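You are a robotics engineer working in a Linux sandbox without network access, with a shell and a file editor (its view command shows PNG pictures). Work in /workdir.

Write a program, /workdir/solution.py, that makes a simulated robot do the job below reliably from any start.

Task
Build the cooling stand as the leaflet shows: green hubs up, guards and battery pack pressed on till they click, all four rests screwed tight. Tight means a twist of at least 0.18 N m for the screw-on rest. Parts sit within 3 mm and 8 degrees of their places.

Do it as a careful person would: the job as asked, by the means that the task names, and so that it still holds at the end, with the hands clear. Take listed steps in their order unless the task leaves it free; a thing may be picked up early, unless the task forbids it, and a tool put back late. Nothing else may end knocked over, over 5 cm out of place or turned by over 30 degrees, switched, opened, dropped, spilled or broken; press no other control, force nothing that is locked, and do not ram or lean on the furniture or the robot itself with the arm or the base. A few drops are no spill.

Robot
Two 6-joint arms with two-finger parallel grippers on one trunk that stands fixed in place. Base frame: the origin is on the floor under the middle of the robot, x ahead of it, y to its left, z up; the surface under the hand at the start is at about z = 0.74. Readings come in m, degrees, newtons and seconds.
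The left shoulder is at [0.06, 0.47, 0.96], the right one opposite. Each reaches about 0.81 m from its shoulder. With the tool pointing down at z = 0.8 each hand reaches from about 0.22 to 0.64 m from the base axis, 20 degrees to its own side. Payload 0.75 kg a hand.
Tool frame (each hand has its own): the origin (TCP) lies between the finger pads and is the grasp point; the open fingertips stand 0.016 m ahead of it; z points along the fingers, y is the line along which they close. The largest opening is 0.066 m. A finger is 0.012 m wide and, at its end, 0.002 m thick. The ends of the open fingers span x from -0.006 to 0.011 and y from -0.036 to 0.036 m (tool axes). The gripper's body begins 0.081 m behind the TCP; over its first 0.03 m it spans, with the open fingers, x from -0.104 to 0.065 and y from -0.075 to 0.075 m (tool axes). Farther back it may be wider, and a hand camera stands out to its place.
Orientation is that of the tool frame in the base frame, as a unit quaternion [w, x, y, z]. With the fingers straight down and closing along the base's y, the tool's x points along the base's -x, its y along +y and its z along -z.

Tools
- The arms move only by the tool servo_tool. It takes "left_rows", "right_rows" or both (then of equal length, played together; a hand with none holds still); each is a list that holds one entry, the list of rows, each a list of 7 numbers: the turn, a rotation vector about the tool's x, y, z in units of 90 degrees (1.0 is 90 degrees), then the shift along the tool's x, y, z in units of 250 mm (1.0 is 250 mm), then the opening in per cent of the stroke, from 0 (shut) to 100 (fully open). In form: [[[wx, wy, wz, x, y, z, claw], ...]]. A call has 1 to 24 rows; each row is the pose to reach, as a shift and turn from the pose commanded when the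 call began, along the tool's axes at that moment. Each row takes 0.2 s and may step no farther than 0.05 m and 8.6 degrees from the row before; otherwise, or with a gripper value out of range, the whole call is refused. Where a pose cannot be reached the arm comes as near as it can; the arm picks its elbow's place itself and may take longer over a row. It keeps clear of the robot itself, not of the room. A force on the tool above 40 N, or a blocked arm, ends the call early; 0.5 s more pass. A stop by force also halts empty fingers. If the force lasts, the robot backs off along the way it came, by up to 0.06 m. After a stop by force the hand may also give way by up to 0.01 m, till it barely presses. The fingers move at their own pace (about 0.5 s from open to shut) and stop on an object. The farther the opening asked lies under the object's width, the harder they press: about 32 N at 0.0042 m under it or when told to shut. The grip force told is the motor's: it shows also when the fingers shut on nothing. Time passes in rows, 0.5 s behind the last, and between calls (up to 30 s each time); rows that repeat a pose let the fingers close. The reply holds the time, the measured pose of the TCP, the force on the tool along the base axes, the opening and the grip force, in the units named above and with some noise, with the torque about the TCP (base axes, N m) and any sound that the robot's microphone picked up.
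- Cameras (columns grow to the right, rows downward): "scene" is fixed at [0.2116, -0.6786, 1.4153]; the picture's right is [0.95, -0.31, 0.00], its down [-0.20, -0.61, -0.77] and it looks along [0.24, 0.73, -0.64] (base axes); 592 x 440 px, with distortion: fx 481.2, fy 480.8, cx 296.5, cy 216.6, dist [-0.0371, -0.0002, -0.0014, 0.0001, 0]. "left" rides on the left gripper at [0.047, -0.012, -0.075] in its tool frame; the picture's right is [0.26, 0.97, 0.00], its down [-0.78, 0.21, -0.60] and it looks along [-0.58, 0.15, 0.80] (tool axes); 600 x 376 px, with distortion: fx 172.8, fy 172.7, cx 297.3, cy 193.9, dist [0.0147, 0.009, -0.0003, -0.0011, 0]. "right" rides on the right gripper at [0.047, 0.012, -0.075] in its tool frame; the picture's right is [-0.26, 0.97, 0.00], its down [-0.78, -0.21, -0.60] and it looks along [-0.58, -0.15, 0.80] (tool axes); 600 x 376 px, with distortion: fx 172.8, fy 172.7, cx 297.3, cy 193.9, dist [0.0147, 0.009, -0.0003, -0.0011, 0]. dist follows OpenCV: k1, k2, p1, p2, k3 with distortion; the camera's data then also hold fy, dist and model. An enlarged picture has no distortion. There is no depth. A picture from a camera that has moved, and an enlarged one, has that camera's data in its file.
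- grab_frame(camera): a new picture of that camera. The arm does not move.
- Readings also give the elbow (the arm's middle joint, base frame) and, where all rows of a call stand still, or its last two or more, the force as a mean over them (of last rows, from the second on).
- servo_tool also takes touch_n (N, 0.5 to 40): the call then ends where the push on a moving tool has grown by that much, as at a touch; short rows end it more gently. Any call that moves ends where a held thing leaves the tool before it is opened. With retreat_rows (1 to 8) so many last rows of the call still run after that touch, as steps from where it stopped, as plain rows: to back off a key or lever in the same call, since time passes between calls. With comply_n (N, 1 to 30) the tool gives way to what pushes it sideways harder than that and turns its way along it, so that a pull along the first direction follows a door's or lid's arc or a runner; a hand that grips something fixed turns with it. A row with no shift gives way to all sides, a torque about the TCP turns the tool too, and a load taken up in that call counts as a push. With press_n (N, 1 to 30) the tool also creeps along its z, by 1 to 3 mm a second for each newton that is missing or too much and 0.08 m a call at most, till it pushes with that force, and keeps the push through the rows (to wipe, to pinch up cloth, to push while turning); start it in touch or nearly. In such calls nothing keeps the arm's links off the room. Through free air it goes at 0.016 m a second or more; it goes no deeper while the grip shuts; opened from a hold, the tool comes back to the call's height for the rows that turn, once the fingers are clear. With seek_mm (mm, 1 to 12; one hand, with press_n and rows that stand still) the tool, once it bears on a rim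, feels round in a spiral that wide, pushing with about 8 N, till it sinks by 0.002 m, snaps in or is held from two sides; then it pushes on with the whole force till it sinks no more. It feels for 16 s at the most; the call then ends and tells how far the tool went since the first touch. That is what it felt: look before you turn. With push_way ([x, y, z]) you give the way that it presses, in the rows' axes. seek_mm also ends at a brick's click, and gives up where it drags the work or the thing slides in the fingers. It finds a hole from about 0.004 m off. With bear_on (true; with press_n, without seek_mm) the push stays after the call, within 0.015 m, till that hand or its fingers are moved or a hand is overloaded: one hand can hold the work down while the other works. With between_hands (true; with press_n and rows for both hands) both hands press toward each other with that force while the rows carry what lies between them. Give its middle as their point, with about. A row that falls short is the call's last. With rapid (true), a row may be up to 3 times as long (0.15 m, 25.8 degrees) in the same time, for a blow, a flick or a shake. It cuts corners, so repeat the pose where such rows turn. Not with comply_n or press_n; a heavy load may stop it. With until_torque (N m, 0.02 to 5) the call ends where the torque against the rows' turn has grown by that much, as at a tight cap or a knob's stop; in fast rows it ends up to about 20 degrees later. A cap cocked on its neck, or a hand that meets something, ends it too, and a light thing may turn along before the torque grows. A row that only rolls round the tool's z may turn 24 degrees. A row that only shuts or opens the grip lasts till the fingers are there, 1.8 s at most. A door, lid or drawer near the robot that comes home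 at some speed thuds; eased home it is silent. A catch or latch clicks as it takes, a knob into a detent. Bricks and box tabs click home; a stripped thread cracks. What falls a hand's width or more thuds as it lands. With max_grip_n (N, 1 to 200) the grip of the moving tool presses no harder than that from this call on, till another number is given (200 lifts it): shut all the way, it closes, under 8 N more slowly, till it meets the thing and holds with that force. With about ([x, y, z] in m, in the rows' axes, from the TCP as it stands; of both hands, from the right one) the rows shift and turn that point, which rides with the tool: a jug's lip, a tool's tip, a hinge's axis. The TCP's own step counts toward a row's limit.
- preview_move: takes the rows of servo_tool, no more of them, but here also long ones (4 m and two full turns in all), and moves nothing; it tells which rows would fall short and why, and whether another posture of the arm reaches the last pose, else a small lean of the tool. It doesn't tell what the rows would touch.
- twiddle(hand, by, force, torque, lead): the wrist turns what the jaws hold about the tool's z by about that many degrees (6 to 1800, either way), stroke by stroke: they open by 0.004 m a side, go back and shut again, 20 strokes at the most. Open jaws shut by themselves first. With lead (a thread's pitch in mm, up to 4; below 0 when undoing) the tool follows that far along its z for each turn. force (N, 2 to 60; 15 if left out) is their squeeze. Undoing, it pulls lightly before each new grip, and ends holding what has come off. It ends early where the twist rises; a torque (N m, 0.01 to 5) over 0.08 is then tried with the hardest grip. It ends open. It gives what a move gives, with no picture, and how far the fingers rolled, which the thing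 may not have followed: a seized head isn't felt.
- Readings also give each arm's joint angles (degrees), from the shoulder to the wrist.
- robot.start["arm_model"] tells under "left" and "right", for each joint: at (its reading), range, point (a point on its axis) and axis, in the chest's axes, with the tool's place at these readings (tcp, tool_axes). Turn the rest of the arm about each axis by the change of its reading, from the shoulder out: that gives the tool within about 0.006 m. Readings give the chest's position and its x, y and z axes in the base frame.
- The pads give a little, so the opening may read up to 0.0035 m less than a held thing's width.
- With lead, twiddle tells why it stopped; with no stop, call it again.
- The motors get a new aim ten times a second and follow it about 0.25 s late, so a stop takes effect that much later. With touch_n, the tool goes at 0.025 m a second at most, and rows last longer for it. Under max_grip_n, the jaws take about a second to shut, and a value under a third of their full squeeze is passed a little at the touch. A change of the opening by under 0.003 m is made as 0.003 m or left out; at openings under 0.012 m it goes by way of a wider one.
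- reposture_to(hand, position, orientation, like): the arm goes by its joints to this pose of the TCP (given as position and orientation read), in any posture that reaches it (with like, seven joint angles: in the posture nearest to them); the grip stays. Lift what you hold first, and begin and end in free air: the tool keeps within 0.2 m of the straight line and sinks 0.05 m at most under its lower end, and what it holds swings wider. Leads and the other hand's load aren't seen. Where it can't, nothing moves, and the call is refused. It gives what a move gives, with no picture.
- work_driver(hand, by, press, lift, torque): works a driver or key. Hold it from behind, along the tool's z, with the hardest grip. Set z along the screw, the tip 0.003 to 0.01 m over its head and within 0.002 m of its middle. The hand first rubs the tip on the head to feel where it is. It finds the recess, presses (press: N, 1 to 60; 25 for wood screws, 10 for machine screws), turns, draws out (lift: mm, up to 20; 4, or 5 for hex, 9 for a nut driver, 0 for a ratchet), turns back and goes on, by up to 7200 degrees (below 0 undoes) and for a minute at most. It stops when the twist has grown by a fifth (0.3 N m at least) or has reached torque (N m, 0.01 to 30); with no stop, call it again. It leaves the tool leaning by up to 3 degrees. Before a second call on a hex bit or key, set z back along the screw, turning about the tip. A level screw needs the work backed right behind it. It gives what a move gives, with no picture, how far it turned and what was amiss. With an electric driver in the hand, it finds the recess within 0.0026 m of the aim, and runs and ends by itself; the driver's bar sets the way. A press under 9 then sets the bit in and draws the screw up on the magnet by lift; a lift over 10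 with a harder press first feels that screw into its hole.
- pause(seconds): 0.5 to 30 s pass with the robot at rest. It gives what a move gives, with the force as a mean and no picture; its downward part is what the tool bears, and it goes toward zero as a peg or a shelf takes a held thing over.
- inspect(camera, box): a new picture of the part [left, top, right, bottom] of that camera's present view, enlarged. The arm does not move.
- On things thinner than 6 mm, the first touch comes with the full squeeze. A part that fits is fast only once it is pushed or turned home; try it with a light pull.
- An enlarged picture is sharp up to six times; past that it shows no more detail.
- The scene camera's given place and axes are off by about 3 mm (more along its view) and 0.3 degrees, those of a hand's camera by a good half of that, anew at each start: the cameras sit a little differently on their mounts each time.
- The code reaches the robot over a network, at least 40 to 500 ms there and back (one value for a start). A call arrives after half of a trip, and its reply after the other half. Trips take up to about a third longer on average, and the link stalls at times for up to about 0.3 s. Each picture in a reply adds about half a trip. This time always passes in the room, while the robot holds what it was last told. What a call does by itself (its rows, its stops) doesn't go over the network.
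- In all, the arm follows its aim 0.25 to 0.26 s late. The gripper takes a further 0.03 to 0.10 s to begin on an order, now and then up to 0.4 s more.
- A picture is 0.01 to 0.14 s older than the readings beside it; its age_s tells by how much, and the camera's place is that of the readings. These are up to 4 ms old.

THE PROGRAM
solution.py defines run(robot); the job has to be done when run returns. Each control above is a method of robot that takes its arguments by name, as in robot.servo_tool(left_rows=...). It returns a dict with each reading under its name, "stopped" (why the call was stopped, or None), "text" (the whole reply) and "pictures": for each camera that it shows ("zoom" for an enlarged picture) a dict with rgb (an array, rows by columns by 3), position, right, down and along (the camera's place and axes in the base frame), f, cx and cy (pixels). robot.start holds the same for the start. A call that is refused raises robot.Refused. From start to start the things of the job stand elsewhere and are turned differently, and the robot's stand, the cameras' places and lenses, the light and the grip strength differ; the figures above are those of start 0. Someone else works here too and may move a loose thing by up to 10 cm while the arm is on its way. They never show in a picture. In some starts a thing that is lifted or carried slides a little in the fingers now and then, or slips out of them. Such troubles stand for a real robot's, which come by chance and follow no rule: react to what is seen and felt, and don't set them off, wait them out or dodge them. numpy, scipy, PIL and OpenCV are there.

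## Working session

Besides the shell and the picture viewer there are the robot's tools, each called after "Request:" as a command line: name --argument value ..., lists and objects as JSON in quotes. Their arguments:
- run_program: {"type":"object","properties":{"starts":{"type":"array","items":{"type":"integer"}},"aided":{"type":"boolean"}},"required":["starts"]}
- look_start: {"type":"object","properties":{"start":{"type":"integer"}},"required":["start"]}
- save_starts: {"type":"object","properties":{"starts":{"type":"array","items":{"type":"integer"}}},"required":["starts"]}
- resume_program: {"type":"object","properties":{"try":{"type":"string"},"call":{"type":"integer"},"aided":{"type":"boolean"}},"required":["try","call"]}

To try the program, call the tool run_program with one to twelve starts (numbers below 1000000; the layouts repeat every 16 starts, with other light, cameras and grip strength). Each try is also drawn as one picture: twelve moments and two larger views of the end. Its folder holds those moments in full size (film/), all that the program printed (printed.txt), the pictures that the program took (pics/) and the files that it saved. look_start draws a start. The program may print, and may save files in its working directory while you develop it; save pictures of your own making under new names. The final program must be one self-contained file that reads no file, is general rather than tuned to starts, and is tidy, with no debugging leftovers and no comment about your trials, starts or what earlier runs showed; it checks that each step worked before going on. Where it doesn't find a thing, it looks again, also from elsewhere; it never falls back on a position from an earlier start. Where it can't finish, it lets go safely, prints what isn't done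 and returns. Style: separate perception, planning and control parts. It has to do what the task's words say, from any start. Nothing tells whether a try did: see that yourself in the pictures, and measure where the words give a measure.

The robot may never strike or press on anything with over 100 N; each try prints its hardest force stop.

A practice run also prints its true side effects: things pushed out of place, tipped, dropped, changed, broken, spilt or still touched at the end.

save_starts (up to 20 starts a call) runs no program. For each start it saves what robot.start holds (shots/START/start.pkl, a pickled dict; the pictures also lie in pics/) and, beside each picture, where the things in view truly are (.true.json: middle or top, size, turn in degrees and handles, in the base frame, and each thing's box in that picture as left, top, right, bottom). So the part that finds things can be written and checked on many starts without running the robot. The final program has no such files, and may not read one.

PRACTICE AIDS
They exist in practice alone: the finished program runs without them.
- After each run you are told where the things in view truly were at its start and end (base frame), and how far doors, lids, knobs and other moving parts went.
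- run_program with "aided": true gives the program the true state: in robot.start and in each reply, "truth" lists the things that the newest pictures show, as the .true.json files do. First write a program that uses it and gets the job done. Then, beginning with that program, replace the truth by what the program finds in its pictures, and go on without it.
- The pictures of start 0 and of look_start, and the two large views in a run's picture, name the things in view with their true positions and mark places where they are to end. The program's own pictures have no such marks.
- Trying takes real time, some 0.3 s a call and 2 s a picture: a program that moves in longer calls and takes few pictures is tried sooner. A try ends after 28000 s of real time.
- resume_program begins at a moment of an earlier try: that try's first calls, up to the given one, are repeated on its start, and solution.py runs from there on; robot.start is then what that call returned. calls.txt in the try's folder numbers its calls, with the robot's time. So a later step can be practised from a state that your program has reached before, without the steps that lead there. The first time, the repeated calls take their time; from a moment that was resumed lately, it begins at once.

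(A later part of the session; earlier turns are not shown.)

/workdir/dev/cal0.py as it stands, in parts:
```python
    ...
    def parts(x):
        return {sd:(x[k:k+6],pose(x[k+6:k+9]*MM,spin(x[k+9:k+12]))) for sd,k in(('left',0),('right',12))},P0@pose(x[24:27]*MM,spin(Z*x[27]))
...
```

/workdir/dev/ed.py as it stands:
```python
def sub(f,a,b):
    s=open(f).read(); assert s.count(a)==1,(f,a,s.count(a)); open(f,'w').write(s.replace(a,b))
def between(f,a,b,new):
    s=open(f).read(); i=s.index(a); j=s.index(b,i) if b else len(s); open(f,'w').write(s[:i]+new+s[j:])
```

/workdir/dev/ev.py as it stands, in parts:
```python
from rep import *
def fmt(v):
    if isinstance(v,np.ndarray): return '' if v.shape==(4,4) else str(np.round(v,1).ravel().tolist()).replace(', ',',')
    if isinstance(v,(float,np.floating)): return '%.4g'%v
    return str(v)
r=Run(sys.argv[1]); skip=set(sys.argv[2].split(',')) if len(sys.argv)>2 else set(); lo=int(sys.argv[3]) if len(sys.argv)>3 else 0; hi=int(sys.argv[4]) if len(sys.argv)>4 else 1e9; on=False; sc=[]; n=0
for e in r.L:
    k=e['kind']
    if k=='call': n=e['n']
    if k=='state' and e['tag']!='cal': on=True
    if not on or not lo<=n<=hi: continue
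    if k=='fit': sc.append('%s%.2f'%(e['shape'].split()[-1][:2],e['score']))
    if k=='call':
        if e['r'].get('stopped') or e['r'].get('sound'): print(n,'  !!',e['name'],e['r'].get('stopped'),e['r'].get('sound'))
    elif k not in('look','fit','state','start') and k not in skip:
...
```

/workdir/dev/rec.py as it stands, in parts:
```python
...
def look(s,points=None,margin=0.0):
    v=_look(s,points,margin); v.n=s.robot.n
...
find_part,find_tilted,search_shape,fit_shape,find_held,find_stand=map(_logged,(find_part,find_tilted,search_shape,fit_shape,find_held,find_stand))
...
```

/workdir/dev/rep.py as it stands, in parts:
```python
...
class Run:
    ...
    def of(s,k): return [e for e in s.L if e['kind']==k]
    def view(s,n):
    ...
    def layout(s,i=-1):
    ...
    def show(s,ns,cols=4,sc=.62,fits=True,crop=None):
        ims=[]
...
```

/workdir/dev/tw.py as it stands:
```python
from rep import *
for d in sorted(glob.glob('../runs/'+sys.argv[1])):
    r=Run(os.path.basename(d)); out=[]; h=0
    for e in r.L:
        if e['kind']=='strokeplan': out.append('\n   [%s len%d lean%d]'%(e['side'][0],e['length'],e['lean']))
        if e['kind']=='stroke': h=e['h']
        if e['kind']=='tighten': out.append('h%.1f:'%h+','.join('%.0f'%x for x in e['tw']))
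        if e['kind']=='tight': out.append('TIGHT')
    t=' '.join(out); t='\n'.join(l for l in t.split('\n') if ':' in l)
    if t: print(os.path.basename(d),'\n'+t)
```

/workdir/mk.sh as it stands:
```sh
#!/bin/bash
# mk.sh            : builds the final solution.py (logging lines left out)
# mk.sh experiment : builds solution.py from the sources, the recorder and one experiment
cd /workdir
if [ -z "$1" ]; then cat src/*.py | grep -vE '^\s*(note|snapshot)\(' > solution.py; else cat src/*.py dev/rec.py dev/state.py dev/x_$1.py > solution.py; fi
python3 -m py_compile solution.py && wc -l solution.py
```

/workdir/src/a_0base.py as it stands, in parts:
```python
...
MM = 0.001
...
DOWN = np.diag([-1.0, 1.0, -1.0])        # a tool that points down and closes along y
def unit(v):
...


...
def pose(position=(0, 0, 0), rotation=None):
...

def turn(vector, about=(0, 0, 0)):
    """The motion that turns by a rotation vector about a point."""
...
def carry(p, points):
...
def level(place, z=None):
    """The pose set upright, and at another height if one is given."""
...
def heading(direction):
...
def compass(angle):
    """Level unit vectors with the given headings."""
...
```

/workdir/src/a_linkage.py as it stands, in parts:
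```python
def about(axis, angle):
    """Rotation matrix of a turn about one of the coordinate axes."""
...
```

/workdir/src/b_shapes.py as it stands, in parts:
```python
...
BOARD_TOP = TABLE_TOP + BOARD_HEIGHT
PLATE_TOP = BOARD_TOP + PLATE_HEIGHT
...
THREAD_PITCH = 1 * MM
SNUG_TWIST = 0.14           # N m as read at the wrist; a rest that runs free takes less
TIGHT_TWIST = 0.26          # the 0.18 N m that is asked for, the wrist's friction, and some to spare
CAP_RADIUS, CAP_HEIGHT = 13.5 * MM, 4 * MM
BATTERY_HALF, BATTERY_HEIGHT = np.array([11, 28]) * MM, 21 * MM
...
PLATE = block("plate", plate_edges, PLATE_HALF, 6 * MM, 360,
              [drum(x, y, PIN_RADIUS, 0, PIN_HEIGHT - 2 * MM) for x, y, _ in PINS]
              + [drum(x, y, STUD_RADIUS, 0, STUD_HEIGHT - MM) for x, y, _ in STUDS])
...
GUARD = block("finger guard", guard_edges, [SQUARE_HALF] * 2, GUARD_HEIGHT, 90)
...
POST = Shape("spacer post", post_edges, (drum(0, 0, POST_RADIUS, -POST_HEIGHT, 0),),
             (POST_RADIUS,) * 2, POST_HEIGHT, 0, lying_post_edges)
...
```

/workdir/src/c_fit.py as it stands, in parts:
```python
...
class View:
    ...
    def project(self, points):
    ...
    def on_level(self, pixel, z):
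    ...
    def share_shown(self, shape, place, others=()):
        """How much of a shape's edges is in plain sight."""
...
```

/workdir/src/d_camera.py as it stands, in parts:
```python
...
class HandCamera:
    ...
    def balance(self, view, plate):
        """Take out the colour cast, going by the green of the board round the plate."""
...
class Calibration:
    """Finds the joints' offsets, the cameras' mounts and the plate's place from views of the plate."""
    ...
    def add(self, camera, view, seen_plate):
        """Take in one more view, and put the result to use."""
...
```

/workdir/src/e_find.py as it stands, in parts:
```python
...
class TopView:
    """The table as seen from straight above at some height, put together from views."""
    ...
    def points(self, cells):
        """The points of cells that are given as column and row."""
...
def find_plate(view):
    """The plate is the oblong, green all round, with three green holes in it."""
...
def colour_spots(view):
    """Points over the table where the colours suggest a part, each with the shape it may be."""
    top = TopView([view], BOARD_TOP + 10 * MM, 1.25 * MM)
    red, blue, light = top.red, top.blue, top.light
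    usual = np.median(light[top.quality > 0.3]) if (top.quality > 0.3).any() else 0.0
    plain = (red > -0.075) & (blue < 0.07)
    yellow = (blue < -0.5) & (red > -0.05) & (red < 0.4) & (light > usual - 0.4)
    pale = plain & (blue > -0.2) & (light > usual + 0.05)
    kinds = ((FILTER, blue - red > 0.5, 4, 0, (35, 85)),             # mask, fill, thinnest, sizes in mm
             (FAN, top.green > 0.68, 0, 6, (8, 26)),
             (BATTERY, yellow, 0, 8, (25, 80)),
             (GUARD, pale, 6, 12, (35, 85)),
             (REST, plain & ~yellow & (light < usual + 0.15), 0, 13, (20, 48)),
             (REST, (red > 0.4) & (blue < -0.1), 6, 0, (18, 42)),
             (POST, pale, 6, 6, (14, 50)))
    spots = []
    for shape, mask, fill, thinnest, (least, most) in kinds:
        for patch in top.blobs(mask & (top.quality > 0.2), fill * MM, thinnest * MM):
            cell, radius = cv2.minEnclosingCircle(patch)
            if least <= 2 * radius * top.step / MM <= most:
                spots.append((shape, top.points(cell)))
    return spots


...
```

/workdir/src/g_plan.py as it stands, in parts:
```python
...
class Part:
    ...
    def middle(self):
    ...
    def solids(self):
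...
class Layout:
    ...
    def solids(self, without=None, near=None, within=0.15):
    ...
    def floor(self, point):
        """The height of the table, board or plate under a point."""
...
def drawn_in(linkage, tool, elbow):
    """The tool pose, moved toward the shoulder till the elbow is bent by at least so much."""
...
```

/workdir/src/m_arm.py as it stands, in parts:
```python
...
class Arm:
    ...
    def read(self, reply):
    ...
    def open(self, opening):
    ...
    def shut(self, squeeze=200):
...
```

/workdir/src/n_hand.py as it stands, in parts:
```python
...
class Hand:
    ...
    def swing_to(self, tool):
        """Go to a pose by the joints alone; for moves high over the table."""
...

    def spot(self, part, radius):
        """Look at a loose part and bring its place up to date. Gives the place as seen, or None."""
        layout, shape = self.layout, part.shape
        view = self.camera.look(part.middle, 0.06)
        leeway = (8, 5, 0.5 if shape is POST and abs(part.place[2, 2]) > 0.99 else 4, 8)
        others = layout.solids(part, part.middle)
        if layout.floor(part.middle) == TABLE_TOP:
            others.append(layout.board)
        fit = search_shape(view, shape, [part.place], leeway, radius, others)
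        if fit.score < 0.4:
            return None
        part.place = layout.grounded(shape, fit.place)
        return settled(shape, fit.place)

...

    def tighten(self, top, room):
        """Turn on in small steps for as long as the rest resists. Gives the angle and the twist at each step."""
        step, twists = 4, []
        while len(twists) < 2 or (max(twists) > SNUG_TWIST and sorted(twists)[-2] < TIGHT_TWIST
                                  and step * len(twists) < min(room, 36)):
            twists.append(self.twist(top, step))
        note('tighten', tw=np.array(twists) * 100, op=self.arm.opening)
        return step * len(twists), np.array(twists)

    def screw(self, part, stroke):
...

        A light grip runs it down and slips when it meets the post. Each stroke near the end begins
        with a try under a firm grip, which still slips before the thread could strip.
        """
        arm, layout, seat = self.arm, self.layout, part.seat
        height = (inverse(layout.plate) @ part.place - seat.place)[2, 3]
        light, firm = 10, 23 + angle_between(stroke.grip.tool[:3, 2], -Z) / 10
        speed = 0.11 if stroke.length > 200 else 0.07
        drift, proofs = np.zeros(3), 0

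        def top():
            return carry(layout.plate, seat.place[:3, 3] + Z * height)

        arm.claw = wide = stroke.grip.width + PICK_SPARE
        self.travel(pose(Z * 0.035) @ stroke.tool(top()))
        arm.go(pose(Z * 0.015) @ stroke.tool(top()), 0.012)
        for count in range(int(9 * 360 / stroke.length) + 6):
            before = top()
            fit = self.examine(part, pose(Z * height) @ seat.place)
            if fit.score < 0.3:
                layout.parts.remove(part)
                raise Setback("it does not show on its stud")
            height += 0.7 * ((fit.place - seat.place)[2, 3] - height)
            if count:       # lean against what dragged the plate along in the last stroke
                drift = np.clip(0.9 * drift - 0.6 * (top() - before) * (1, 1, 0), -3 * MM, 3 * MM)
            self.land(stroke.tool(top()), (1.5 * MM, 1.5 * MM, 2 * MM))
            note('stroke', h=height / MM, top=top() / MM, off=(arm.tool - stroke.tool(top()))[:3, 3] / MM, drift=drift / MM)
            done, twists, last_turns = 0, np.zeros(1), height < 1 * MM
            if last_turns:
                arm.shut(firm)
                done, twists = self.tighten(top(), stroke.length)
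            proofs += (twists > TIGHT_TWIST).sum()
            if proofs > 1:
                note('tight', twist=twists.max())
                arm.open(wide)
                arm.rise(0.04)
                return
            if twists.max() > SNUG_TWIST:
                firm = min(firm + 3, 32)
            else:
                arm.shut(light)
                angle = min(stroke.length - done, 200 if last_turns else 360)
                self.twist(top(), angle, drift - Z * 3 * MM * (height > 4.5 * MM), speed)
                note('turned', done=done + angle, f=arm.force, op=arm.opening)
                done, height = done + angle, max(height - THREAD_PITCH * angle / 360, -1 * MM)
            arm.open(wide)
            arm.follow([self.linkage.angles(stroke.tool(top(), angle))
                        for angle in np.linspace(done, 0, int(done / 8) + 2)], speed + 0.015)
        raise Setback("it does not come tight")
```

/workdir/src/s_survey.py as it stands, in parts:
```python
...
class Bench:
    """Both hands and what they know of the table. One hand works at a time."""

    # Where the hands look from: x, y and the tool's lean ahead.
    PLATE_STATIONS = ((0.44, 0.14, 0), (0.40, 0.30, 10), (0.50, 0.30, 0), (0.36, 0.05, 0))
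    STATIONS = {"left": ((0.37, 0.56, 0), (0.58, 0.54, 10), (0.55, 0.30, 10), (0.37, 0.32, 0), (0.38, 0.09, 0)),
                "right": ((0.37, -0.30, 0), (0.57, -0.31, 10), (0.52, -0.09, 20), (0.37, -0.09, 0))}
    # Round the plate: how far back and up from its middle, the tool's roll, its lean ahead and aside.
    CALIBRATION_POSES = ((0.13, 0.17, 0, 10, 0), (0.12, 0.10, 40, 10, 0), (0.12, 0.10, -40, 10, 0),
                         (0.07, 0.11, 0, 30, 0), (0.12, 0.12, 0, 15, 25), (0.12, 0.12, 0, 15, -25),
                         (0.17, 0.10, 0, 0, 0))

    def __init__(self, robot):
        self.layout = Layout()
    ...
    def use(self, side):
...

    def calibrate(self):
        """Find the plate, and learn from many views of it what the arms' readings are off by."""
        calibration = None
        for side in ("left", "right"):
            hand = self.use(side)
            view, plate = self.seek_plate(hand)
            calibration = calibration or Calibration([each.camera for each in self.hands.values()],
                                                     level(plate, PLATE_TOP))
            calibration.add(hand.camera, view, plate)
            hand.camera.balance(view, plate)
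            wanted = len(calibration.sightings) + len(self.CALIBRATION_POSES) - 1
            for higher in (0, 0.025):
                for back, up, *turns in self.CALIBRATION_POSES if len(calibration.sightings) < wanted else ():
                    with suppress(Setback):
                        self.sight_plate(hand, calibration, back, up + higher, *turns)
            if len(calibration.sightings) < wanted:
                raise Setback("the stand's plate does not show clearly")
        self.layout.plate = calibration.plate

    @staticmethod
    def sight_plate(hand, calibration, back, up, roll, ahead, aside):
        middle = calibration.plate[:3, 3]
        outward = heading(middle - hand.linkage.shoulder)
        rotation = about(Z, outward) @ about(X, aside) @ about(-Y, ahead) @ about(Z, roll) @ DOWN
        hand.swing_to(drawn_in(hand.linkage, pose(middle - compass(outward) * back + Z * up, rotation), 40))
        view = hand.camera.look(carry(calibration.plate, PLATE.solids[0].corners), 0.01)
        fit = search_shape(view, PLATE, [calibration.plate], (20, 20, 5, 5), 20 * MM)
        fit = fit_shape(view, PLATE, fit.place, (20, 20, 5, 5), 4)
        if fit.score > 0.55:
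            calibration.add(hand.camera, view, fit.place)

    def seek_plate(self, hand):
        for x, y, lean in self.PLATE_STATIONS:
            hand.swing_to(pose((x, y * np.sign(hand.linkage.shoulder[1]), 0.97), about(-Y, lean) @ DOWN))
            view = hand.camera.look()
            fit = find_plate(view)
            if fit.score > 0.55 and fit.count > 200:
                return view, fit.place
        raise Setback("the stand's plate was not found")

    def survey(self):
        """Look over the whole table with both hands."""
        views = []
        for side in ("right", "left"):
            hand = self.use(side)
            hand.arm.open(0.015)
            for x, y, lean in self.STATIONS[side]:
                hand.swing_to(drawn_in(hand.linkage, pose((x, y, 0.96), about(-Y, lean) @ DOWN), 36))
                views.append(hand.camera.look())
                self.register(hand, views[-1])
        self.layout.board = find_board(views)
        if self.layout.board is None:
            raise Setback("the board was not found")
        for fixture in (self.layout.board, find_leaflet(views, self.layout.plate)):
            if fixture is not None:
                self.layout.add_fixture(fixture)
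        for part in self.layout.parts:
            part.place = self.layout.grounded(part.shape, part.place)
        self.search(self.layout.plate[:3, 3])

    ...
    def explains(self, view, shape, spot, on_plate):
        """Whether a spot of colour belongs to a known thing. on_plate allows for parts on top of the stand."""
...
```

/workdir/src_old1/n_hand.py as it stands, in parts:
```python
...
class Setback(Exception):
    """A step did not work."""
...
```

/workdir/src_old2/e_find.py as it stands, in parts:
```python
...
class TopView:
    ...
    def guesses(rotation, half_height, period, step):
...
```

```bash
cd /workdir/dev && python3 - <<'EOF'
from rep import *
r=Run('035_start35')
for e in r.of('fit'):
    if e['fn']=='find_part' and e['n']<440 and (e['shape']=='finger guard' or e['place'][1,3]>0.3 and e['place'][0,3]>.62): print(e['n'],e['shape'],round(e['score'],2),round(e['count']),(e['place'][:3,3]/MM).round())
for s in r.of('state'): print(s['n'],s.get('done'),(s['plate'][:2,3]/MM).round(),end=' | ')
print()
print([(n,e['side'][0],(e['tool'][:3,3]/MM).round().astype(int).tolist()) for n,e in r.looks.items() if e['points'] is None and n<440])
EOF
python3 tw.py '035*' | cut -c1-200 | grep -v '^035' | awk '{print $NF, $(NF-1)}' | tr '\n' ';'
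```

```text
58 finger guard 0.18 153 [ 253. -431.  749.]
68 finger guard 0.92 189 [371. 359. 760.]
69 finger guard 0.21 189 [280. 752. 755.]
72 finger guard 0.0 182 [671. 525. 757.]
76 finger guard 0.2 131 [708. 345. 743.]
77 finger guard 0.9 189 [541. 374. 760.]
110 finger guard 0.0 0 [606. 344. 759.]
138 finger guard 0.13 163 [373. 784. 748.]
139 finger guard 0.14 154 [362. 735. 750.]
144 finger guard 0.15 137 [511. 782. 747.]
145 finger guard 0.14 144 [502. 742. 746.]
345 finger guard 0.0 0 [501. -30. 773.]
349 finger guard 0.0 0 [606. 350. 760.]
374 finger guard 0.0 0 [460. 470. 764.]
377 finger guard 0.14 129 [511. 783. 747.]
378 finger guard 0.14 160 [509. 738. 747.]
388 finger guard 0.94 140 [701. 357. 746.]
145 0 [474.  42.] | 168 1 [473.  43.] | 189 2 [473.  43.] | 211 3 [473.  42.] | 236 4 [474.  43.] | 256 5 [473.  43.] | 275 6 [472.  43.] | 303 7 [474.  43.] | 323 8 [474.  43.] | 378 8 [474.  43.] | 388 8 [474.  43.] | 410 9 [473.  44.] | 441 10 [473.  42.] | 459 11 [474.  42.] | 479 12 [474.  43.] | 500 13 [474.  42.] | 513 13 [474.  42.] | 534 14 [475.  43.] | 662 15 [470.  40.] | 748 16 [470.  43.] | 837 17 [470.  41.] | 852 17 [470.  41.] | 928 17 [469.  43.] | 943 18 [461.  49.] | 
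[(3, 'l', [442, 142, 971]), (20, 'r', [440, -140, 970]), (37, 'r', [370, -301, 959]), (46, 'r', [570, -310, 962]), (51, 'r', [521, -91, 960]), (55, 'r', [369, -90, 959]), (66, 'l', [370, 561, 960]), (71, 'l', [578, 539, 961]), (74, 'l', [551, 300, 961]), (79, 'l', [370, 319, 959]), (82, 'l', [381, 91, 960]), (84, 'l', [462, 131, 950]), (86, 'l', [331, 139, 944]), (92, 'r', [461, -136, 953]), (96, 'l', [579, 141, 953]), (99, 'r', [329, -141, 951]), (103, 'r', [576, -140, 955]), (107, 'l', [451, 320, 950]), (112, 'l', [318, 324, 949]), (117, 'l', [591, 314, 952]), (120, 'r', [451, -317, 952]), (127, 'r', [318, -324, 950]), (132, 'r', [591, -315, 954]), (136, 'l', [447, 496, 950]), (141, 'l', [313, 494, 949]), (143, 'l', [590, 498, 951]), (326, 'l', [463, 88, 947]), (328, 'l', [464, 131, 942]), (330, 'l', [330, 138, 946]), (333, 'l', [576, 141, 954]), (336, 'r', [462, -135, 954]), (339, 'r', [330, -138, 946]), (343, 'r', [576, -141, 956]), (348, 'l', [451, 319, 950]), (351, 'l', [318, 324, 949]), (353, 'l', [590, 314, 953]), (356, 'r', [452, -319, 951]), (362, 'r', [318, -323, 950]), (367, 'r', [591, -314, 954]), (371, 'l', [448, 498, 951]), (373, 'l', [312, 495, 949]), (376, 'l', [589, 497, 952]), (381, 'l', [541, 494, 950]), (383, 'l', [589, 497, 953]), (385, 'l', [451, 497, 946]), (387, 'l', [592, 316, 951])]
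TIGHT h0.1:46,36;TIGHT h-0.8:27,31;TIGHT h-0.8:24,23,24,19,22,31,31;TIGHT h-0.8:37,35;TIGHT h0.1:0,27,25,30;TIGHT h-1.1:19,18,14,25,26,28;TIGHT h-0.9:30,25,25,25,19,5,29;TIGHT h-1.1:35,39;TIGHT h0.1:17,9,25,27,28;TIGHT h-1.0:24,23,20,18,13,11,24,30,31;TIGHT h-0.9:19,21,18,12,24,27,32;TIGHT h-0.8:37,39;TIGHT h0.2:15,23,20,32,27;TIGHT h-0.9:25,24,17,16,12,8,27,30;TIGHT h-0.8:20,22,16,13,18,27,34;TIGHT h-0.9:18,11,3,18,29,33;TIGHT h-1.0:10,14,17,28,21,23,33;TIGHT h-0.9:14,5,14,25,32,34;TIGHT h-1.2:10,23,29,30;h-0.5:2,3 h-0.0:3,-1;TIGHT h-0.9:3,24,25,34,35;TIGHT h0.0:27,13,-6,12,28;TIGHT h-0.9:16,11,12,25,29,30;TIGHT h-1.0:23,21,22,20,15,8,27,30;TIGHT h-1.0:22,21,15,21,31,30;TIGHT h0.2:24,10,9,20,27,29;TIGHT h-1.3:19,17,16,13,19,25,31,34;TIGHT h-0.8:17,12,18,30,31;TIGHT h-0.8:15,13,28,21,36;TIGHT h-0.1:31,34;TIGHT h-1.0:34,32;TIGHT h-1.0:29,34;TIGHT h-1.0:30,25,22,22,19,16,23,39;TIGHT h-0.1:30,16,33;TIGHT h-1.2:23,27,29;TIGHT h-1.1:21,24,21,12,11,28,28;TIGHT h-1.2:17,8,8,22,28,38;TIGHT h0.1:35,29;TIGHT h-0.9:7,17,26,31,32;TIGHT h-0.9:26,22,20,16,11,16,31,30;TIGHT h-0.5:26,40,32;TIGHT h-0.0:18,27,35;TIGHT h-1.1:21,29,26;TIGHT h-0.8:23,26,19,20,18,34,39;TIGHT h-1.0:35,38;
```

```bash
cd /workdir/dev && python3 - <<'EOF'
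from rep import *
r=Run('035_start35')
r.show([71,74,76,117,143,353,387,388],3,.7)
EOF
python3 ev.py 035_start35 miss 905 944 | cut -c1-200; python3 tw.py 035_start35 | cut -c1-400
```

```text
905 stroke h=1.094 top=[417.1,180.7,822.3] off=[0.3,-1.1,0.3] drift=[0.3,-0.6,0.0] pl0.98 re0.84
907 turned done=300 f=[0.9,-2.0,-0.8] op=0.0286
911 stroke h=-0.04936 top=[417.2,180.4,821.0] off=[-0.4,-1.2,0.7] drift=[0.2,-0.4,0.0] pl0.94 re0.81
914 tighten tw=[3.0,-0.9] op=0.0284
916 turned done=208 f=[-2.1,2.2,-5.7] op=0.0286
919 stroke h=-0.5114 top=[417.5,180.8,820.4] off=[-0.5,-0.3,-1.1] drift=[-0.0,-0.5,0.0] pl0.97 re0.83
922 tighten tw=[2.0,3.1] op=0.0284
924   !! servo_tool stopped in row 11 (left hand): the held thing left the tool; the commanded pose is now the measured one None
924 setback why=stopped in row 11 (left hand): the held thing left the tool; the commanded pose is now the measured one
928 strokeplan side=left length=300 lean=0
935 stroke h=-0.9206 top=[401.4,184.0,820.9] off=[0.9,0.5,2.9] drift=[0.0,0.0,0.0] pl0.05 pl0.75 re0.81
941 tighten tw=[3.1,24.2,24.7,34.0,34.9] op=0.0286
941 tight twist=0.3494
035_start35 
   [r len150 lean19] h0.8:1,-9 h0.5:-3,2 h-0.1:0,7 h-0.6:2,-11 h-1.0:10,14,17,28,21,23,33 TIGHT 
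   [l len300 lean0] h0.6:-1,6 h0.1:5,-2 h-0.5:2,0 h-0.9:14,5,14,25,32,34 TIGHT 
   [r len300 lean0] h0.3:4,1 h-0.3:-0,1 h-0.9:5,-0 h-1.2:10,23,29,30 TIGHT 
   [l len300 lean0] h-0.0:3,-1 h-0.5:2,3 
   [l len300 lean0] h-0.9:3,24,25,34,35 TIGHT
```

View /workdir/pics/m.png

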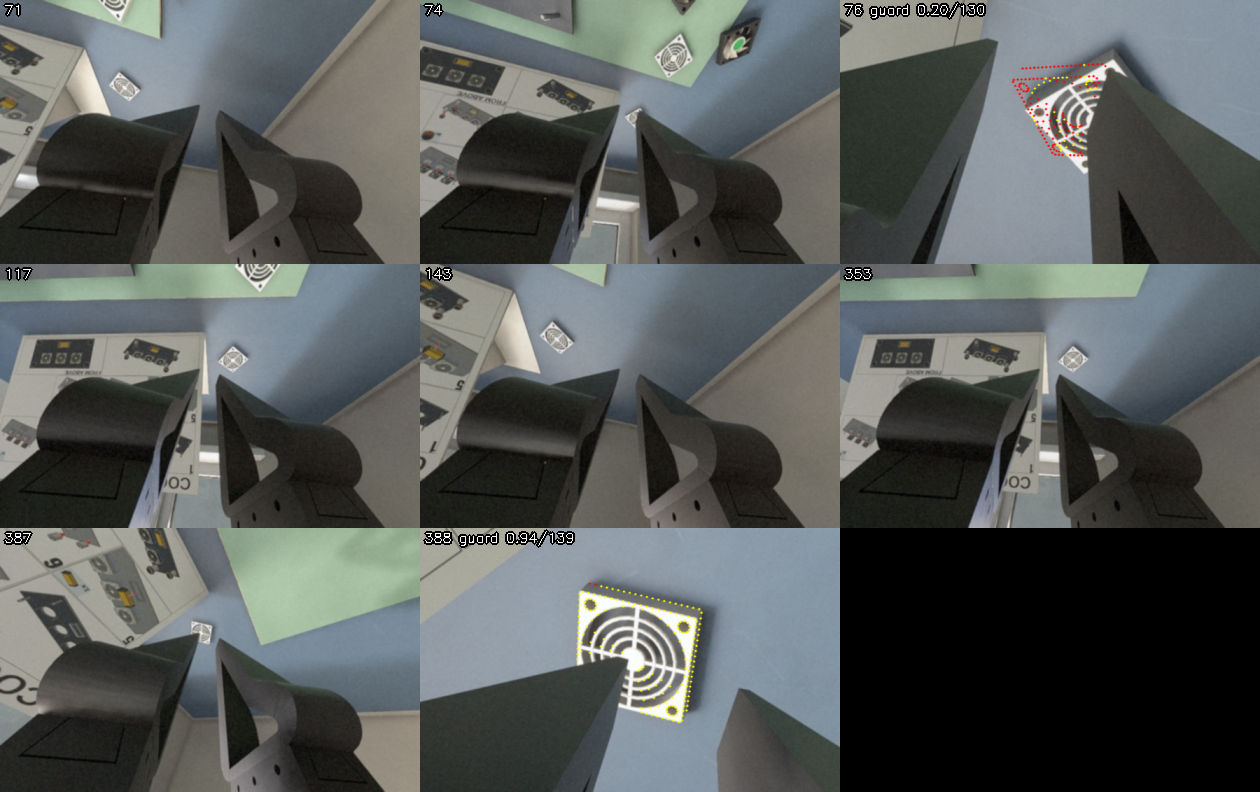

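```bash
cd /workdir/dev && python3 - <<'EOF'
from rep import *
r=Run('035_start35'); L=r.layout(0)
print((L.fixtures[1].corners/MM).round())
class B(Bench):
    def __init__(s): s.layout=L
b=B(); ims=[]
for n in (71,117,143,353,387):
    v=r.view(n)
    print(n,[(s.name[-5:],(p[:2]/MM).round().tolist(),b.explains(v,s,p,True)) for s,p in colour_spots(v) if np.linalg.norm(p[:2]-(.7,.357))<.05])
    top=TopView([v],BOARD_TOP+10*MM,1.25*MM); red,blue,light=top.red,top.blue,top.light
    usual=np.median(light[top.quality>.3]); plain=(red>-.075)&(blue<.07); pale=plain&(blue>-.2)&(light>usual+.05)
    i,j=((np.array([.69,.357])-top.LOW)/top.step).astype(int)
    sl=(slice(i-80,i+80),slice(j-100,j+100))
    print('  usual',usual,'q',top.quality[i,j],[np.percentile(a[i-14:i+14,j-14:j+14],[20,50,80]).round(2) for a in (red,blue,light)])
    g=np.clip(np.exp(light[sl])-12,0,255).astype(np.uint8)
    ims.append(np.vstack([np.dstack([g]*3),np.dstack([(pale&(top.quality>.2))[sl].astype(np.uint8)*255]*3)]))
cv2.imwrite('../pics/m.png',np.hstack(ims))
EOF
```

```text
[[ 639.  293.  740.]
 [ 753.  294. 1020.]
 [ 843.  295. 1020.]
 [ 843.  295.  740.]
 [ 645. -134.  740.]
 [ 759. -133. 1020.]
 [ 849. -132. 1020.]
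 [ 849. -132.  740.]]
71 []
  usual 4.583685 q 0.40043900528166176 [array([-0.01,  0.01,  0.03]), array([-0.05, -0.03,  0.01]), array([4.93, 5.08, 5.31])]
117 [(' rest', [687.0, 312.0], False)]
  usual 4.825674 q 0.5767853658380108 [array([0.01, 0.02, 0.03]), array([-0.05, -0.03, -0.02]), array([4.96, 5.06, 5.2 ])]
143 []
  usual 4.535938 q 0.45388779541062674 [array([0.  , 0.01, 0.03]), array([-0.05, -0.03,  0.  ]), array([4.85, 5.01, 5.23])]
353 [(' rest', [680.0, 313.0], False)]
  usual 4.7850857 q 0.5733580799951902 [array([0.01, 0.02, 0.03]), array([-0.06, -0.04, -0.02]), array([4.93, 5.03, 5.18])]
387 [('guard', [694.0, 352.0], False)]
  usual 4.8341293 q 0.6144097387752558 [array([0.  , 0.01, 0.02]), array([-0.05, -0.03,  0.  ]), array([2.48, 4.99, 5.15])]
```

View /workdir/pics/m.png

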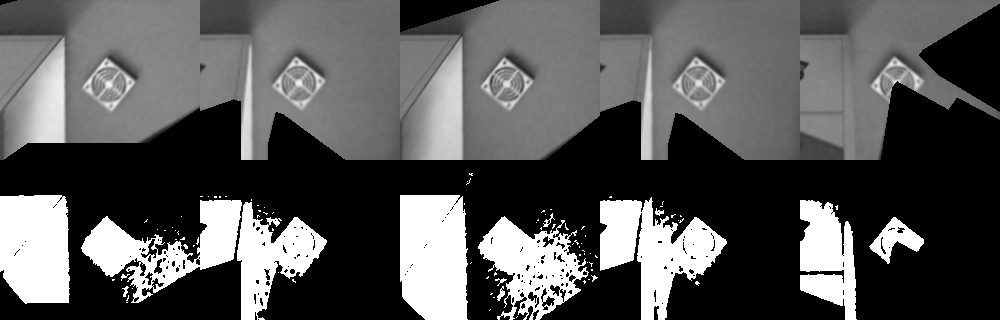

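```bash
cd /workdir/dev && cat > recall.py <<'EOF'
"""per-view recall of colour_spots over the survey views"""
from rep import *
import collections,multiprocessing as mp
def one(d):
    r=Run(os.path.basename(d)); sts=r.of('state')
    if not sts: return []
    L=r.layout(0); out=[]
    if d.endswith('035_start35'): L.parts.append(Part(GUARD,[e for e in r.of('fit') if e['n']==388][-1]['place']))
    for n,e in r.looks.items():
        if e['points'] is None and 30<n<sts[0]['n']:
            v=r.view(n); spots=colour_spots(v); used=set()
            for p in L.parts:
                q=unit(v.camera[:3,3]-p.middle)[2]**3
                hit=[i for i,(s,x) in enumerate(spots) if s is p.shape and np.linalg.norm(v.on_level(v.project(x),p.place[2,3])[:2]-p.middle[:2])<.016]; used|=set(hit)
                if q>.25 and v.share_shown(p.shape,p.place,L.solids(p,p.middle))>.9: out.append((p.shape.name+('' if L.floor(p.middle)==BOARD_TOP else '/mat'),bool(hit),d[8:],n,(p.middle[:2]/MM).round().astype(int).tolist()))
            out.append(('n',len(spots)-len(used),d,n,0))
    return out
if __name__=='__main__':
    with mp.Pool(8) as P: res=sum(P.map(one,sorted(sum((glob.glob('../runs/'+a) for a in sys.argv[1:]),[]))),[])
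    for k in sorted({x[0] for x in res}):
        h=[x[1] for x in res if x[0]==k]; per=collections.defaultdict(list)
        for x in res:
            if x[0]==k and k!='n': per[x[2],tuple(x[4])].append((x[1],x[3]))
        print(k,len(h),'%.2f'%np.mean(h),[(a[0][-7:],a[1],[n for _,n in b]) for a,b in per.items() if not any(x for x,_ in b)][:6])
EOF
nproc; time python3 recall.py '03[45]_*'
```

```text
2
battery pack 32 1.00 []
battery pack/mat 12 1.00 []
dust filter 134 1.00 []
dust filter/mat 4 1.00 []
fan 62 0.95 []
fan/mat 40 0.97 []
finger guard 63 0.94 []
finger guard/mat 48 0.90 [('start35', (701, 357), [71, 96, 117, 143])]
n 206 5.29 []
screw-on rest 159 0.99 []
screw-on rest/mat 18 1.00 []
spacer post 136 0.96 []
spacer post/mat 28 1.00 []
real	1m53.337s
user	3m29.171s
sys	0m12.987s
```

```bash
cd /workdir && PYTHONPATH=dev python3 - <<'EOF'
from ed import *
sub('src/e_find.py','''    pale = plain & (blue > -0.2) & (light > usual + 0.05)
''','''    pale = plain & (blue > -0.2) & (light > usual + 0.05)
    around = cv2.medianBlur(np.uint8(40 * np.where(top.seen, light, usual)), 81) / 40
    bright = plain & (blue > -0.2) & (light > around + 0.15)        # stands out even from a sheen on the table
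''')
sub('src/e_find.py','''             (GUARD, pale, 6, 12, (35, 85)),
''','''             (GUARD, pale, 6, 12, (35, 85)),
             (GUARD, bright, 12, 20, (45, 85)),
''')
sub('src/e_find.py','''             (POST, pale, 6, 6, (14, 50)))
''','''             (POST, pale, 6, 6, (14, 50)),
             (POST, bright, 6, 9, (14, 50)))
''')
sub('src/e_find.py','''            if least <= 2 * radius * top.step / MM <= most:
                spots.append((shape, top.points(cell)))
''','''            spot = top.points(cell)
            is_new = all(other is not shape or np.linalg.norm(spot - at) > 6 * MM for other, at in spots)
            if least <= 2 * radius * top.step / MM <= most and is_new:
                spots.append((shape, spot))
''')
EOF
cd dev; time python3 recall.py '03[45]_*'
```

```text
battery pack 32 1.00 []
battery pack/mat 12 1.00 []
dust filter 134 1.00 []
dust filter/mat 4 1.00 []
fan 62 0.95 []
fan/mat 40 0.97 []
finger guard 63 0.95 []
finger guard/mat 48 1.00 []
n 206 7.69 []
screw-on rest 159 0.99 []
screw-on rest/mat 18 1.00 []
spacer post 136 0.96 []
spacer post/mat 28 1.00 []
real	1m51.964s
user	3m25.117s
sys	0m13.650s
```

```bash
cd /workdir && PYTHONPATH=dev python3 - <<'EOF'
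from ed import *
sub('src/e_find.py','''             (POST, pale, 6, 6, (14, 50)),
             (POST, bright, 6, 9, (14, 50)))
''','''             (POST, pale, 6, 6, (14, 50)))
''')
EOF
cd dev; python3 - <<'EOF'
from rep import *
r=Run('035_start35')
for e in r.of('call'):
    if 914<=e['n']<=928 and e['name']=='servo_tool':
        x=e['r']; rows=e['kw'].get('left_rows',[[]])[0]
        print(e['n'],len(rows),{k:v for k,v in e['kw'].items() if 'rows' not in k},x['clock'],np.array(x['left_position'])/MM,x['left_joint angles'],x['left_wrist_force'],x['left_torque'],x['left_opening'],x['left_grip_force'],x.get('heard'))
        if e['n']==924: print(x['text'][:400])
r.show([919,927,935],3,.7)
EOF
```

```text
914 2 {} 1525.2 [414.8 190.7 824.4] [38.0, 30.5, 0.0, 92.7, 0.4, 57.6, 158.0] [2.7, -1.1, -0.3] [0.15, 0.31, -0.01] 0.0284 19.1 None
915 1 {'max_grip_n': 10} 1526.6 [415.1 190.7 824.3] [38.0, 30.5, 0.0, 92.7, 0.4, 57.6, 157.8] [3.0, -2.3, 0.1] [0.18, 0.22, 0.01] 0.0286 9.8 None
916 14 {'rapid': True} 1530.1 [417.8 185.5 824.1] [38.3, 31.6, 0.0, 90.7, 0.4, 59.1, -41.8] [-2.1, 2.2, -5.7] [-0.18, -0.25, 0.06] 0.0286 10.3 None
917 1 {} 1531.7 [417.8 185.5 824.1] [38.3, 31.6, 0.0, 90.7, 0.4, 59.1, -41.9] [-2.0, 0.9, 0.1] [-0.13, -0.15, 0.02] 0.0435 0.0 None
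918 14 {'rapid': True} 1535.2 [414.6 191.4 822.2] [38.0, 30.8, 0.0, 92.6, 0.5, 57.7, 165.4] [4.1, -2.1, -2.4] [0.0, -0.12, -0.06] 0.0435 0.0 None
920 1 {'max_grip_n': np.float64(23.0)} 1537.5 [414.6 191.4 822.3] [38.0, 30.8, 0.0, 92.7, 0.5, 57.7, 165.5] [3.0, -2.0, -0.6] [0.01, -0.09, 0.0] 0.0286 18.9 None
921 2 {} 1538.7 [414.8 191.6 822.3] [37.9, 30.8, 0.0, 92.7, 0.5, 57.7, 161.6] [-0.2, 0.3, 0.1] [0.06, 0.15, 0.02] 0.0284 18.7 None
922 2 {} 1539.8 [415.  191.7 822.3] [37.9, 30.8, 0.0, 92.7, 0.5, 57.7, 157.8] [-1.2, 0.3, 1.0] [0.14, 0.25, 0.03] 0.0284 18.9 None
923 1 {'max_grip_n': 10} 1540.7 [415.1 191.7 822.3] [37.9, 30.8, 0.0, 92.6, 0.5, 57.7, 157.5] [-0.1, 0.2, 1.6] [0.08, 0.14, 0.0] 0.0286 10.3 None
924 14 {'rapid': True} 1543.9 [416.6 174.4 824.5] [39.3, 31.8, 0.0, 90.3, 1.1, 57.9, -8.8] [-1.5, -1.2, 0.2] [-0.08, -0.08, 0.04] 0.0124 0.8 None
clock: 1543.9
left_position: [0.4166, 0.1744, 0.8245]
left_orientation: [-0.002, 0.402, 0.916, -0.008]
left_wrist_force: [-1.5, -1.2, 0.2]
left_torque: [-0.08, -0.08, 0.04]
left_opening: 0.0124
left_grip_force: 0.8
left_joint angles: [39.3, 31.8, 0.0, 90.3, 1.1, 57.9, -8.8]
left_elbow: [0.222, 0.3379, 1.1839]
right_position: [0.2751, -0.4543, 1.0028]
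right_orientation: [0.012, 0.019, 0.999, 0.049]
925 1 {} 1545.0 [418.1 176.4 824.6] [39.1, 31.8, 0.0, 90.3, 0.7, 57.9, -8.8] [-1.2, 1.1, -0.1] [-0.2, -0.18, 0.05] 0.02 0.1 None
926 6 {} 1546.9 [420.9 176.3 872.7] [39.0, 27.2, 0.0, 88.0, 0.3, 63.8, -8.7] [0.6, -1.2, -4.6] [-0.19, -0.18, 0.02] 0.02 0.0 None
927 5 {} 1548.7 [381.2 207.4 952.9] [39.2, 5.1, 0.0, 105.8, 0.2, 55.0, 1.6] [7.2, -6.0, -0.2] [0.15, 0.22, 0.0] 0.0138 0.1 NoneTraceback (most recent call last):
  File "<stdin>", line 8, in <module>
  File "/workdir/dev/rep.py", line 19, in show
    im=draw(s.view(n),[(SHAPES[e['shape']],e['place']) for e in last.values()] if fits else [],sc if sc>=1 else 1)
            ~~~~~~^^^
  File "/workdir/dev/rep.py", line 10, in view
    e=s.looks[n]; return View(loadpic(s.F[n]),e['camera'],[x.at(inverse(e['mount'])) for x in finger_solids(e['opening'])],e['gains'])
      ~~~~~~~^^^
KeyError: 927
```

View /workdir/pics/m.png

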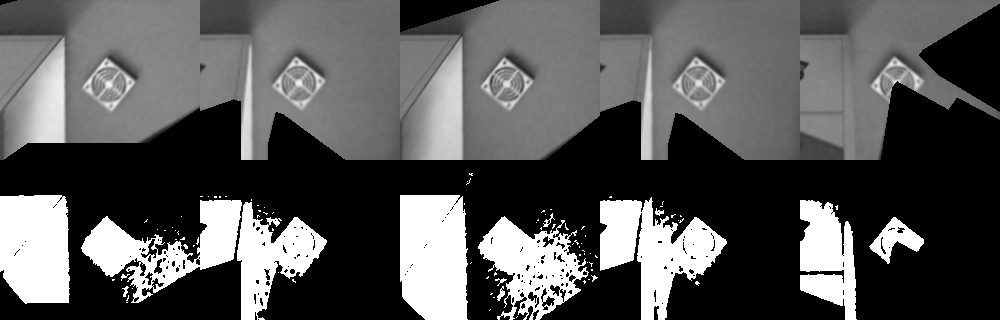

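```bash
cd /workdir/dev; python3 - <<'EOF'
from rep import *
free={0:[],1:[]}; tops=[]; sounds=set()
for d in sorted(glob.glob('../runs/03[45]_*')):
    r=Run(os.path.basename(d)); seq=[]
    for e in r.L:
        if e['kind']=='call' and e['r'].get('heard'): sounds.add(str(e['r']['heard']))
        if e['kind']=='strokeplan': seq=[]; lean=int(e['lean']>5)
        if e['kind']=='tighten': seq.append(e['tw'])
        if e['kind']=='tight':
            for t in seq[:-2]:
                if len(t)==2: free[lean]+=list(t)
            a=np.sort(np.concatenate(seq)); tops.append(a[-2:])
for k,v in free.items(): print(k,len(v),np.mean(v).round(1),np.std(v).round(1),np.percentile(v,[1,5,95,99,100]))
tops=np.array(tops); print(len(tops),np.percentile(tops[:,1],[0,5,25,50,100]),np.percentile(tops.mean(1),[0,5,25,50]))
print(sounds)
r=Run('034_start23'); t=[e for e in r.of('call') if e['r'].get('truth')][-1]['r']['truth']; print([x for x in t if 'rest' in x['name']][:1])
EOF
```

```text
0 246 4.0 3.4 [-3.78 -1.61  9.51 11.75 12.61]
1 218 2.2 5.8 [-12.05  -9.28  11.09  13.23  13.92]
88 [26.07 28.06 30.72 33.31 46.03] [26.05 27.41 29.26 31.39]
{'snap'}
[{'name': 'screw-on rest', 'centre': [0.467, 0.235, 0.814], 'size': [0.03, 0.03, 0.017], 'yaw': -121.0, 'tilt': 0, 'foot_top_z': [0.806, 0.823]}]
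```

```bash
cd /workdir/dev; python3 - <<'EOF'
from rep import *
rows=[]
for d in sorted(glob.glob('../runs/03[45]_*')):
    r=Run(os.path.basename(d)); seq=[]
    for e in r.L:
        if e['kind']=='strokeplan': seq=[]; lean=e['lean']; side=e['side'][0]
        if e['kind']=='tighten': seq.append(e['tw'])
        if e['kind']=='tight':
            fr=[x for t in seq[:-1] if len(t)==2 and t.max()<14 for x in t]
            a=np.sort(np.concatenate(seq))
            if fr: rows.append((a[-2:].mean()-np.mean(fr),d[8:],side,round(lean),np.round(fr).astype(int).tolist(),[np.round(t).astype(int).tolist() for t in seq if len(t)>2 or t.max()>=14]))
rows.sort()
for x in rows[:14]: print('%.1f'%x[0],*x[1:])
print(np.percentile([x[0] for x in rows],[0,5,25,50,75]))
print(max(sum(len(t) for t in x[-1]) for x in rows))
EOF
```

```text
18.1 034_start27 l 0 [8, 11, 10, 9, 9, 10] [[26, 25, 16, 17, 29]]
21.4 035_start37 r 35 [5, 9, 7, 5, 5, 3, 0, 14, 10, 6] [[18, 21, 13, 19, 21, 20, 15, -2, -4], [20, 8, 5, 18, 22, 19, 16, 14, 8], [27, 13, -6, 12, 28]]
21.8 035_start32 l 5 [5, 5, 5, 6, 6, 6, 2, 6] [[19, 18, 14, 25, 26, 28]]
22.2 035_start38 l 0 [12, 11, 8, 8] [[15, 13, 28, 21, 36]]
22.4 035_start38 r 35 [9, -10, 13, 13, 9, -3] [[8, 19, 15, 16, 12, 21, 10, 24, 20], [24, 10, 9, 20, 27, 29]]
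22.7 035_start40 r 0 [4, 8, 0, 5, 11, 4] [[21, 24, 21, 12, 11, 28, 28]]
22.9 034_start23 r 45 [5, 6, 13, 9, 12, 11, 8, 9, 7, -1] [[0, 16, -6, -10, -5, -8, -8, -2, 1], [27, 20, 22, 8, 35]]
23.1 034_start29 l 0 [7, 1, 2, 6, 7, 5] [[16, 27, 28]]
23.5 035_start32 r 40 [-1, 11, 5, 6, 9, 1] [[14, 11, -8, -17, -9, 5, -4, -1, 1], [0, 27, 25, 30]]
23.6 034_start28 l 0 [3, -3, 10, 3, 4, 6] [[28, 27]]
23.8 034_start30 r 0 [7, 4, 0, 4, 6, 4] [[27, 25, 15, 28]]
23.9 035_start33 r 0 [5, 8, 3, 9, 4, 6] [[19, 21, 18, 12, 24, 27, 32]]
24.0 034_start19 r 0 [10, 1, -2, 2, 10, 11] [[13, 30, 29]]
24.2 035_start42 r 40 [8, 13, 11, 5, -3, 9] [[18, 27, 35]]
[18.09 22.48 25.73 27.75 30.6 ]
23
```

```bash
cd /workdir && PYTHONPATH=dev python3 - <<'EOF'
from ed import *
sub('src/b_shapes.py','''SNUG_TWIST = 0.14           # N m as read at the wrist; a rest that runs free takes less
TIGHT_TWIST = 0.26          # the 0.18 N m that is asked for, the wrist's friction, and some to spare
''','''IDLE_TWIST = 0.05           # N m: about what the wrist reads while a rest runs free
SNUG_TWIST = 0.14           # it reads more only when the rest has met the post
TIGHT_TWIST = 0.22          # beyond the idle reading: the 0.18 N m that is asked for, and some to spare
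''')
sub('src/n_hand.py','''    def tighten(self, top, room):
''','''    def tighten(self, top, room, enough):
''')
sub('src/n_hand.py','sorted(twists)[-2] < TIGHT_TWIST','sorted(twists)[-2] < enough')
sub('src/n_hand.py','''        drift, proofs = np.zeros(3), 0
''','''        drift, idle, proofs = np.zeros(3), [IDLE_TWIST], 0
''')
sub('src/n_hand.py','''                arm.shut(firm)
                done, twists = self.tighten(top(), stroke.length)
            proofs += (twists > TIGHT_TWIST).sum()
''','''                enough = max(np.mean(idle), IDLE_TWIST) + TIGHT_TWIST
                arm.shut(firm)
                done, twists = self.tighten(top(), stroke.length, enough)
                proofs += (twists > enough).sum()
                idle += list(twists) if twists.max() < SNUG_TWIST else []
''')
sub('src/n_hand.py','200 if last_turns else 360','130 if last_turns else 360')
sub('src/n_hand.py','range(int(9 * 360 / stroke.length) + 6)','range(int(9 * 360 / stroke.length) + 10)')
between('src/s_survey.py','    def calibrate(self):','    def survey(self):','''    def calibrate(self):
        """Find the plate, and learn from many views of it what the arms' readings are off by."""
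        calibration = None
        for side in ("left", "right"):
            hand = self.use(side)
            view, plate = self.seek_plate(hand, calibration)
            calibration = calibration or Calibration([each.camera for each in self.hands.values()],
                                                     level(plate, PLATE_TOP))
            calibration.add(hand.camera, view, plate)
            wanted = len(calibration.sightings) + len(self.CALIBRATION_POSES) - 1
            for higher in (0, 0.025):
                for back, up, *turns in self.CALIBRATION_POSES if len(calibration.sightings) < wanted else ():
                    with suppress(Setback):
                        hand.swing_to(self.by_plate(hand, calibration.plate, back, up + higher, *turns))
                        view, fit = hand.sight_plate([calibration.plate])
                        if fit.score > 0.6:
                            calibration.add(hand.camera, view, fit.place)
            if len(calibration.sightings) < wanted:
                raise Setback("the stand's plate does not show clearly")
        self.layout.plate = calibration.plate

    @staticmethod
    def by_plate(hand, plate, back, up, roll, ahead, aside):
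        """A tool pose from which to look at the plate."""
        outward = heading(plate[:3, 3] - hand.linkage.shoulder)
        rotation = about(Z, outward) @ about(X, aside) @ about(-Y, ahead) @ about(Z, roll) @ DOWN
        return drawn_in(hand.linkage, pose(plate[:3, 3] - compass(outward) * back + Z * up, rotation), 40)

    def seek_plate(self, hand, calibration):
        """A hand's first clear view of the plate, and the plate's place in it."""
        side = np.sign(hand.linkage.shoulder[1])
        stations = [pose((x, y * side, 0.97), about(-Y, lean) @ DOWN) for x, y, lean in self.PLATE_STATIONS]
        if calibration:         # the other hand has seen it
            stations[:0] = [self.by_plate(hand, calibration.plate, back, 0.2, 0, 10, 0) for back in (0.11, 0.05)]
        for station in stations:
            hand.swing_to(drawn_in(hand.linkage, station, 30))
            wide = hand.camera.look()
            rough = find_plate(wide).place
            view, fit = hand.sight_plate([rough, rough @ turn(Z * 180)])
            if fit.score > 0.65 and fit.count > 250:
                hand.camera.balance(wide, fit.place)
                return view, fit.place
        raise Setback("the stand's plate was not found")

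''')
sub('src/s_survey.py','''    PLATE_STATIONS = ((0.44, 0.14, 0), (0.40, 0.30, 10), (0.50, 0.30, 0), (0.36, 0.05, 0))
''','''    PLATE_STATIONS = ((0.44, 0.14, 0), (0.48, 0.24, 10), (0.42, 0.04, 15), (0.38, 0.32, 10), (0.33, 0.14, 0))
''')
sub('src/n_hand.py','''    def spot(self, part, radius):
''','''    def sight_plate(self, guesses):
        """An enlarged view of the bare plate, which should be at about one of these places, and its fit."""
        view = self.camera.look(carry(guesses[0], PLATE.solids[0].corners), 0.01)
        fit = search_shape(view, PLATE, guesses, (20, 20, 5, 5), 20 * MM, tries=3 * len(guesses))
        return view, fit_shape(view, PLATE, fit.place, (20, 20, 5, 5), 4)

    def spot(self, part, radius):
''')
EOF
cd dev; python3 ev.py 035_start42 miss,probe 335 445 | cut -c1-210
```

```text
336 picked opening=0.02 err=[-0.6,-1.3,0.3]
338 setback why=it lies on its side pa0.50
349 plan shape=battery pack side=right final=False cost=6.577 at=[394.9,94.1,761.7] lean=35 q=[65.6,52.0,69.5,-33.7,75.1,-55.6] pa0.51 re0.89 pa0.83 po0.89
356 picked opening=0.055 err=[1.1,1.4,1.4] pa0.90 pa0.92
365 plan shape=battery pack side=left final=True cost=4.625 at=[370.1,-80.0,762.5] lean=20 q=[-50.0,50.3,63.4,18.8,54.8,-59.7] pa0.97 pa0.97
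371 picked opening=0.055 err=[0.5,-0.5,0.6] pa0.96 pa0.93
380 press F=8 f=[8.4,-10.0,21.0] pa0.85 pa0.95 pl0.77 pa0.97 pl0.68 pa0.97 pl0.66
381 press F=12 f=[6.9,-8.1,28.2]
382 press F=15 f=[5.0,-4.7,32.2]
383   !! servo_tool stopped in row 2 (left hand): the force on the tool passed its limit at 40 N (the readings are from after the stop); the commanded pose is now the measured one None
384 setback why=it did not click pa0.68 pl0.64
394 plan shape=battery pack side=left final=False cost=6.695 at=[403.8,84.7,761.7] lean=40 q=[-52.6,50.2,76.1,-51.1,30.1,-102.7] pa0.91 re0.90 pa0.98
403 picked opening=0.055 err=[0.3,-0.3,1.4] pa0.94 pa0.90
411 plan shape=battery pack side=right final=False cost=6.615 at=[369.7,-83.0,762.5] lean=40 q=[67.1,54.4,67.2,-37.4,78.7,-53.6] pa0.92 pa0.92
419 picked opening=0.055 err=[0.9,-0.2,-0.6] pa0.88 pa0.86
427 plan shape=battery pack side=left final=True cost=5.468 at=[369.7,-79.6,762.5] lean=15 q=[-49.1,51.5,60.3,13.2,59.0,124.8] pa0.90 pa0.91
436 picked opening=0.055 err=[1.1,0.4,1.2] pa0.94 pa0.92
445 press F=8 f=[8.6,-9.8,18.2] heard=snap pa0.88 pa0.95 pl0.69 pa0.95 pl0.76 pa0.95 pl0.76
```

```bash
cd /workdir/dev; python3 - <<'EOF'
from rep import *
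import collections
C=collections.defaultdict(list); pr=collections.defaultdict(list)
for d in sorted(glob.glob('../runs/03[45]_*')):
    r=Run(os.path.basename(d)); last=0; k=0
    for e in r.L:
        if e['kind']=='plan': sh=e['shape']; last=0; k=0
        if e['kind']=='press': last=e['F']
        if e['kind']=='probe': k+=1
        if e['kind']=='seated':
            pr[sh].append(k)
            if sh in('finger guard','battery pack'): C[sh].append(last)
for k,v in C.items(): print(k,sorted(collections.Counter(v).items()))
for k,v in pr.items(): print(k,sorted(collections.Counter(v).items()))
EOF
cd ..; ./mk.sh full; cd dev; cat > /tmp/t.py <<'EOF'
import sys; sys.argv=['mock.py','035_start33']
exec(open('mock.py').read())
EOF
time python3 /tmp/t.py 2>&1 | tail -5
```

```text
finger guard [(8, 36), (12, 30)]
battery pack [(8, 3), (12, 18), (15, 1)]
dust filter [(1, 57), (2, 2), (3, 4), (5, 1), (7, 2), (12, 1)]
fan [(1, 59), (2, 1), (5, 2), (7, 4)]
finger guard [(1, 63), (5, 1), (7, 2)]
battery pack [(1, 17), (3, 3), (7, 2)]
spacer post [(1, 85), (2, 2), (4, 1)]
screw-on rest [(1, 83), (2, 4), (3, 1)]
2193 solution.py
TOO LONG 0.20222259160796965 2.80080533294356
TOO LONG 0.42611483122049976 3.0518799831675527
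done 18 calls 637 robot s 1030.0 cpu 19.139432907104492
real	0m19.644s
user	0m19.768s
sys	0m0.080s
```

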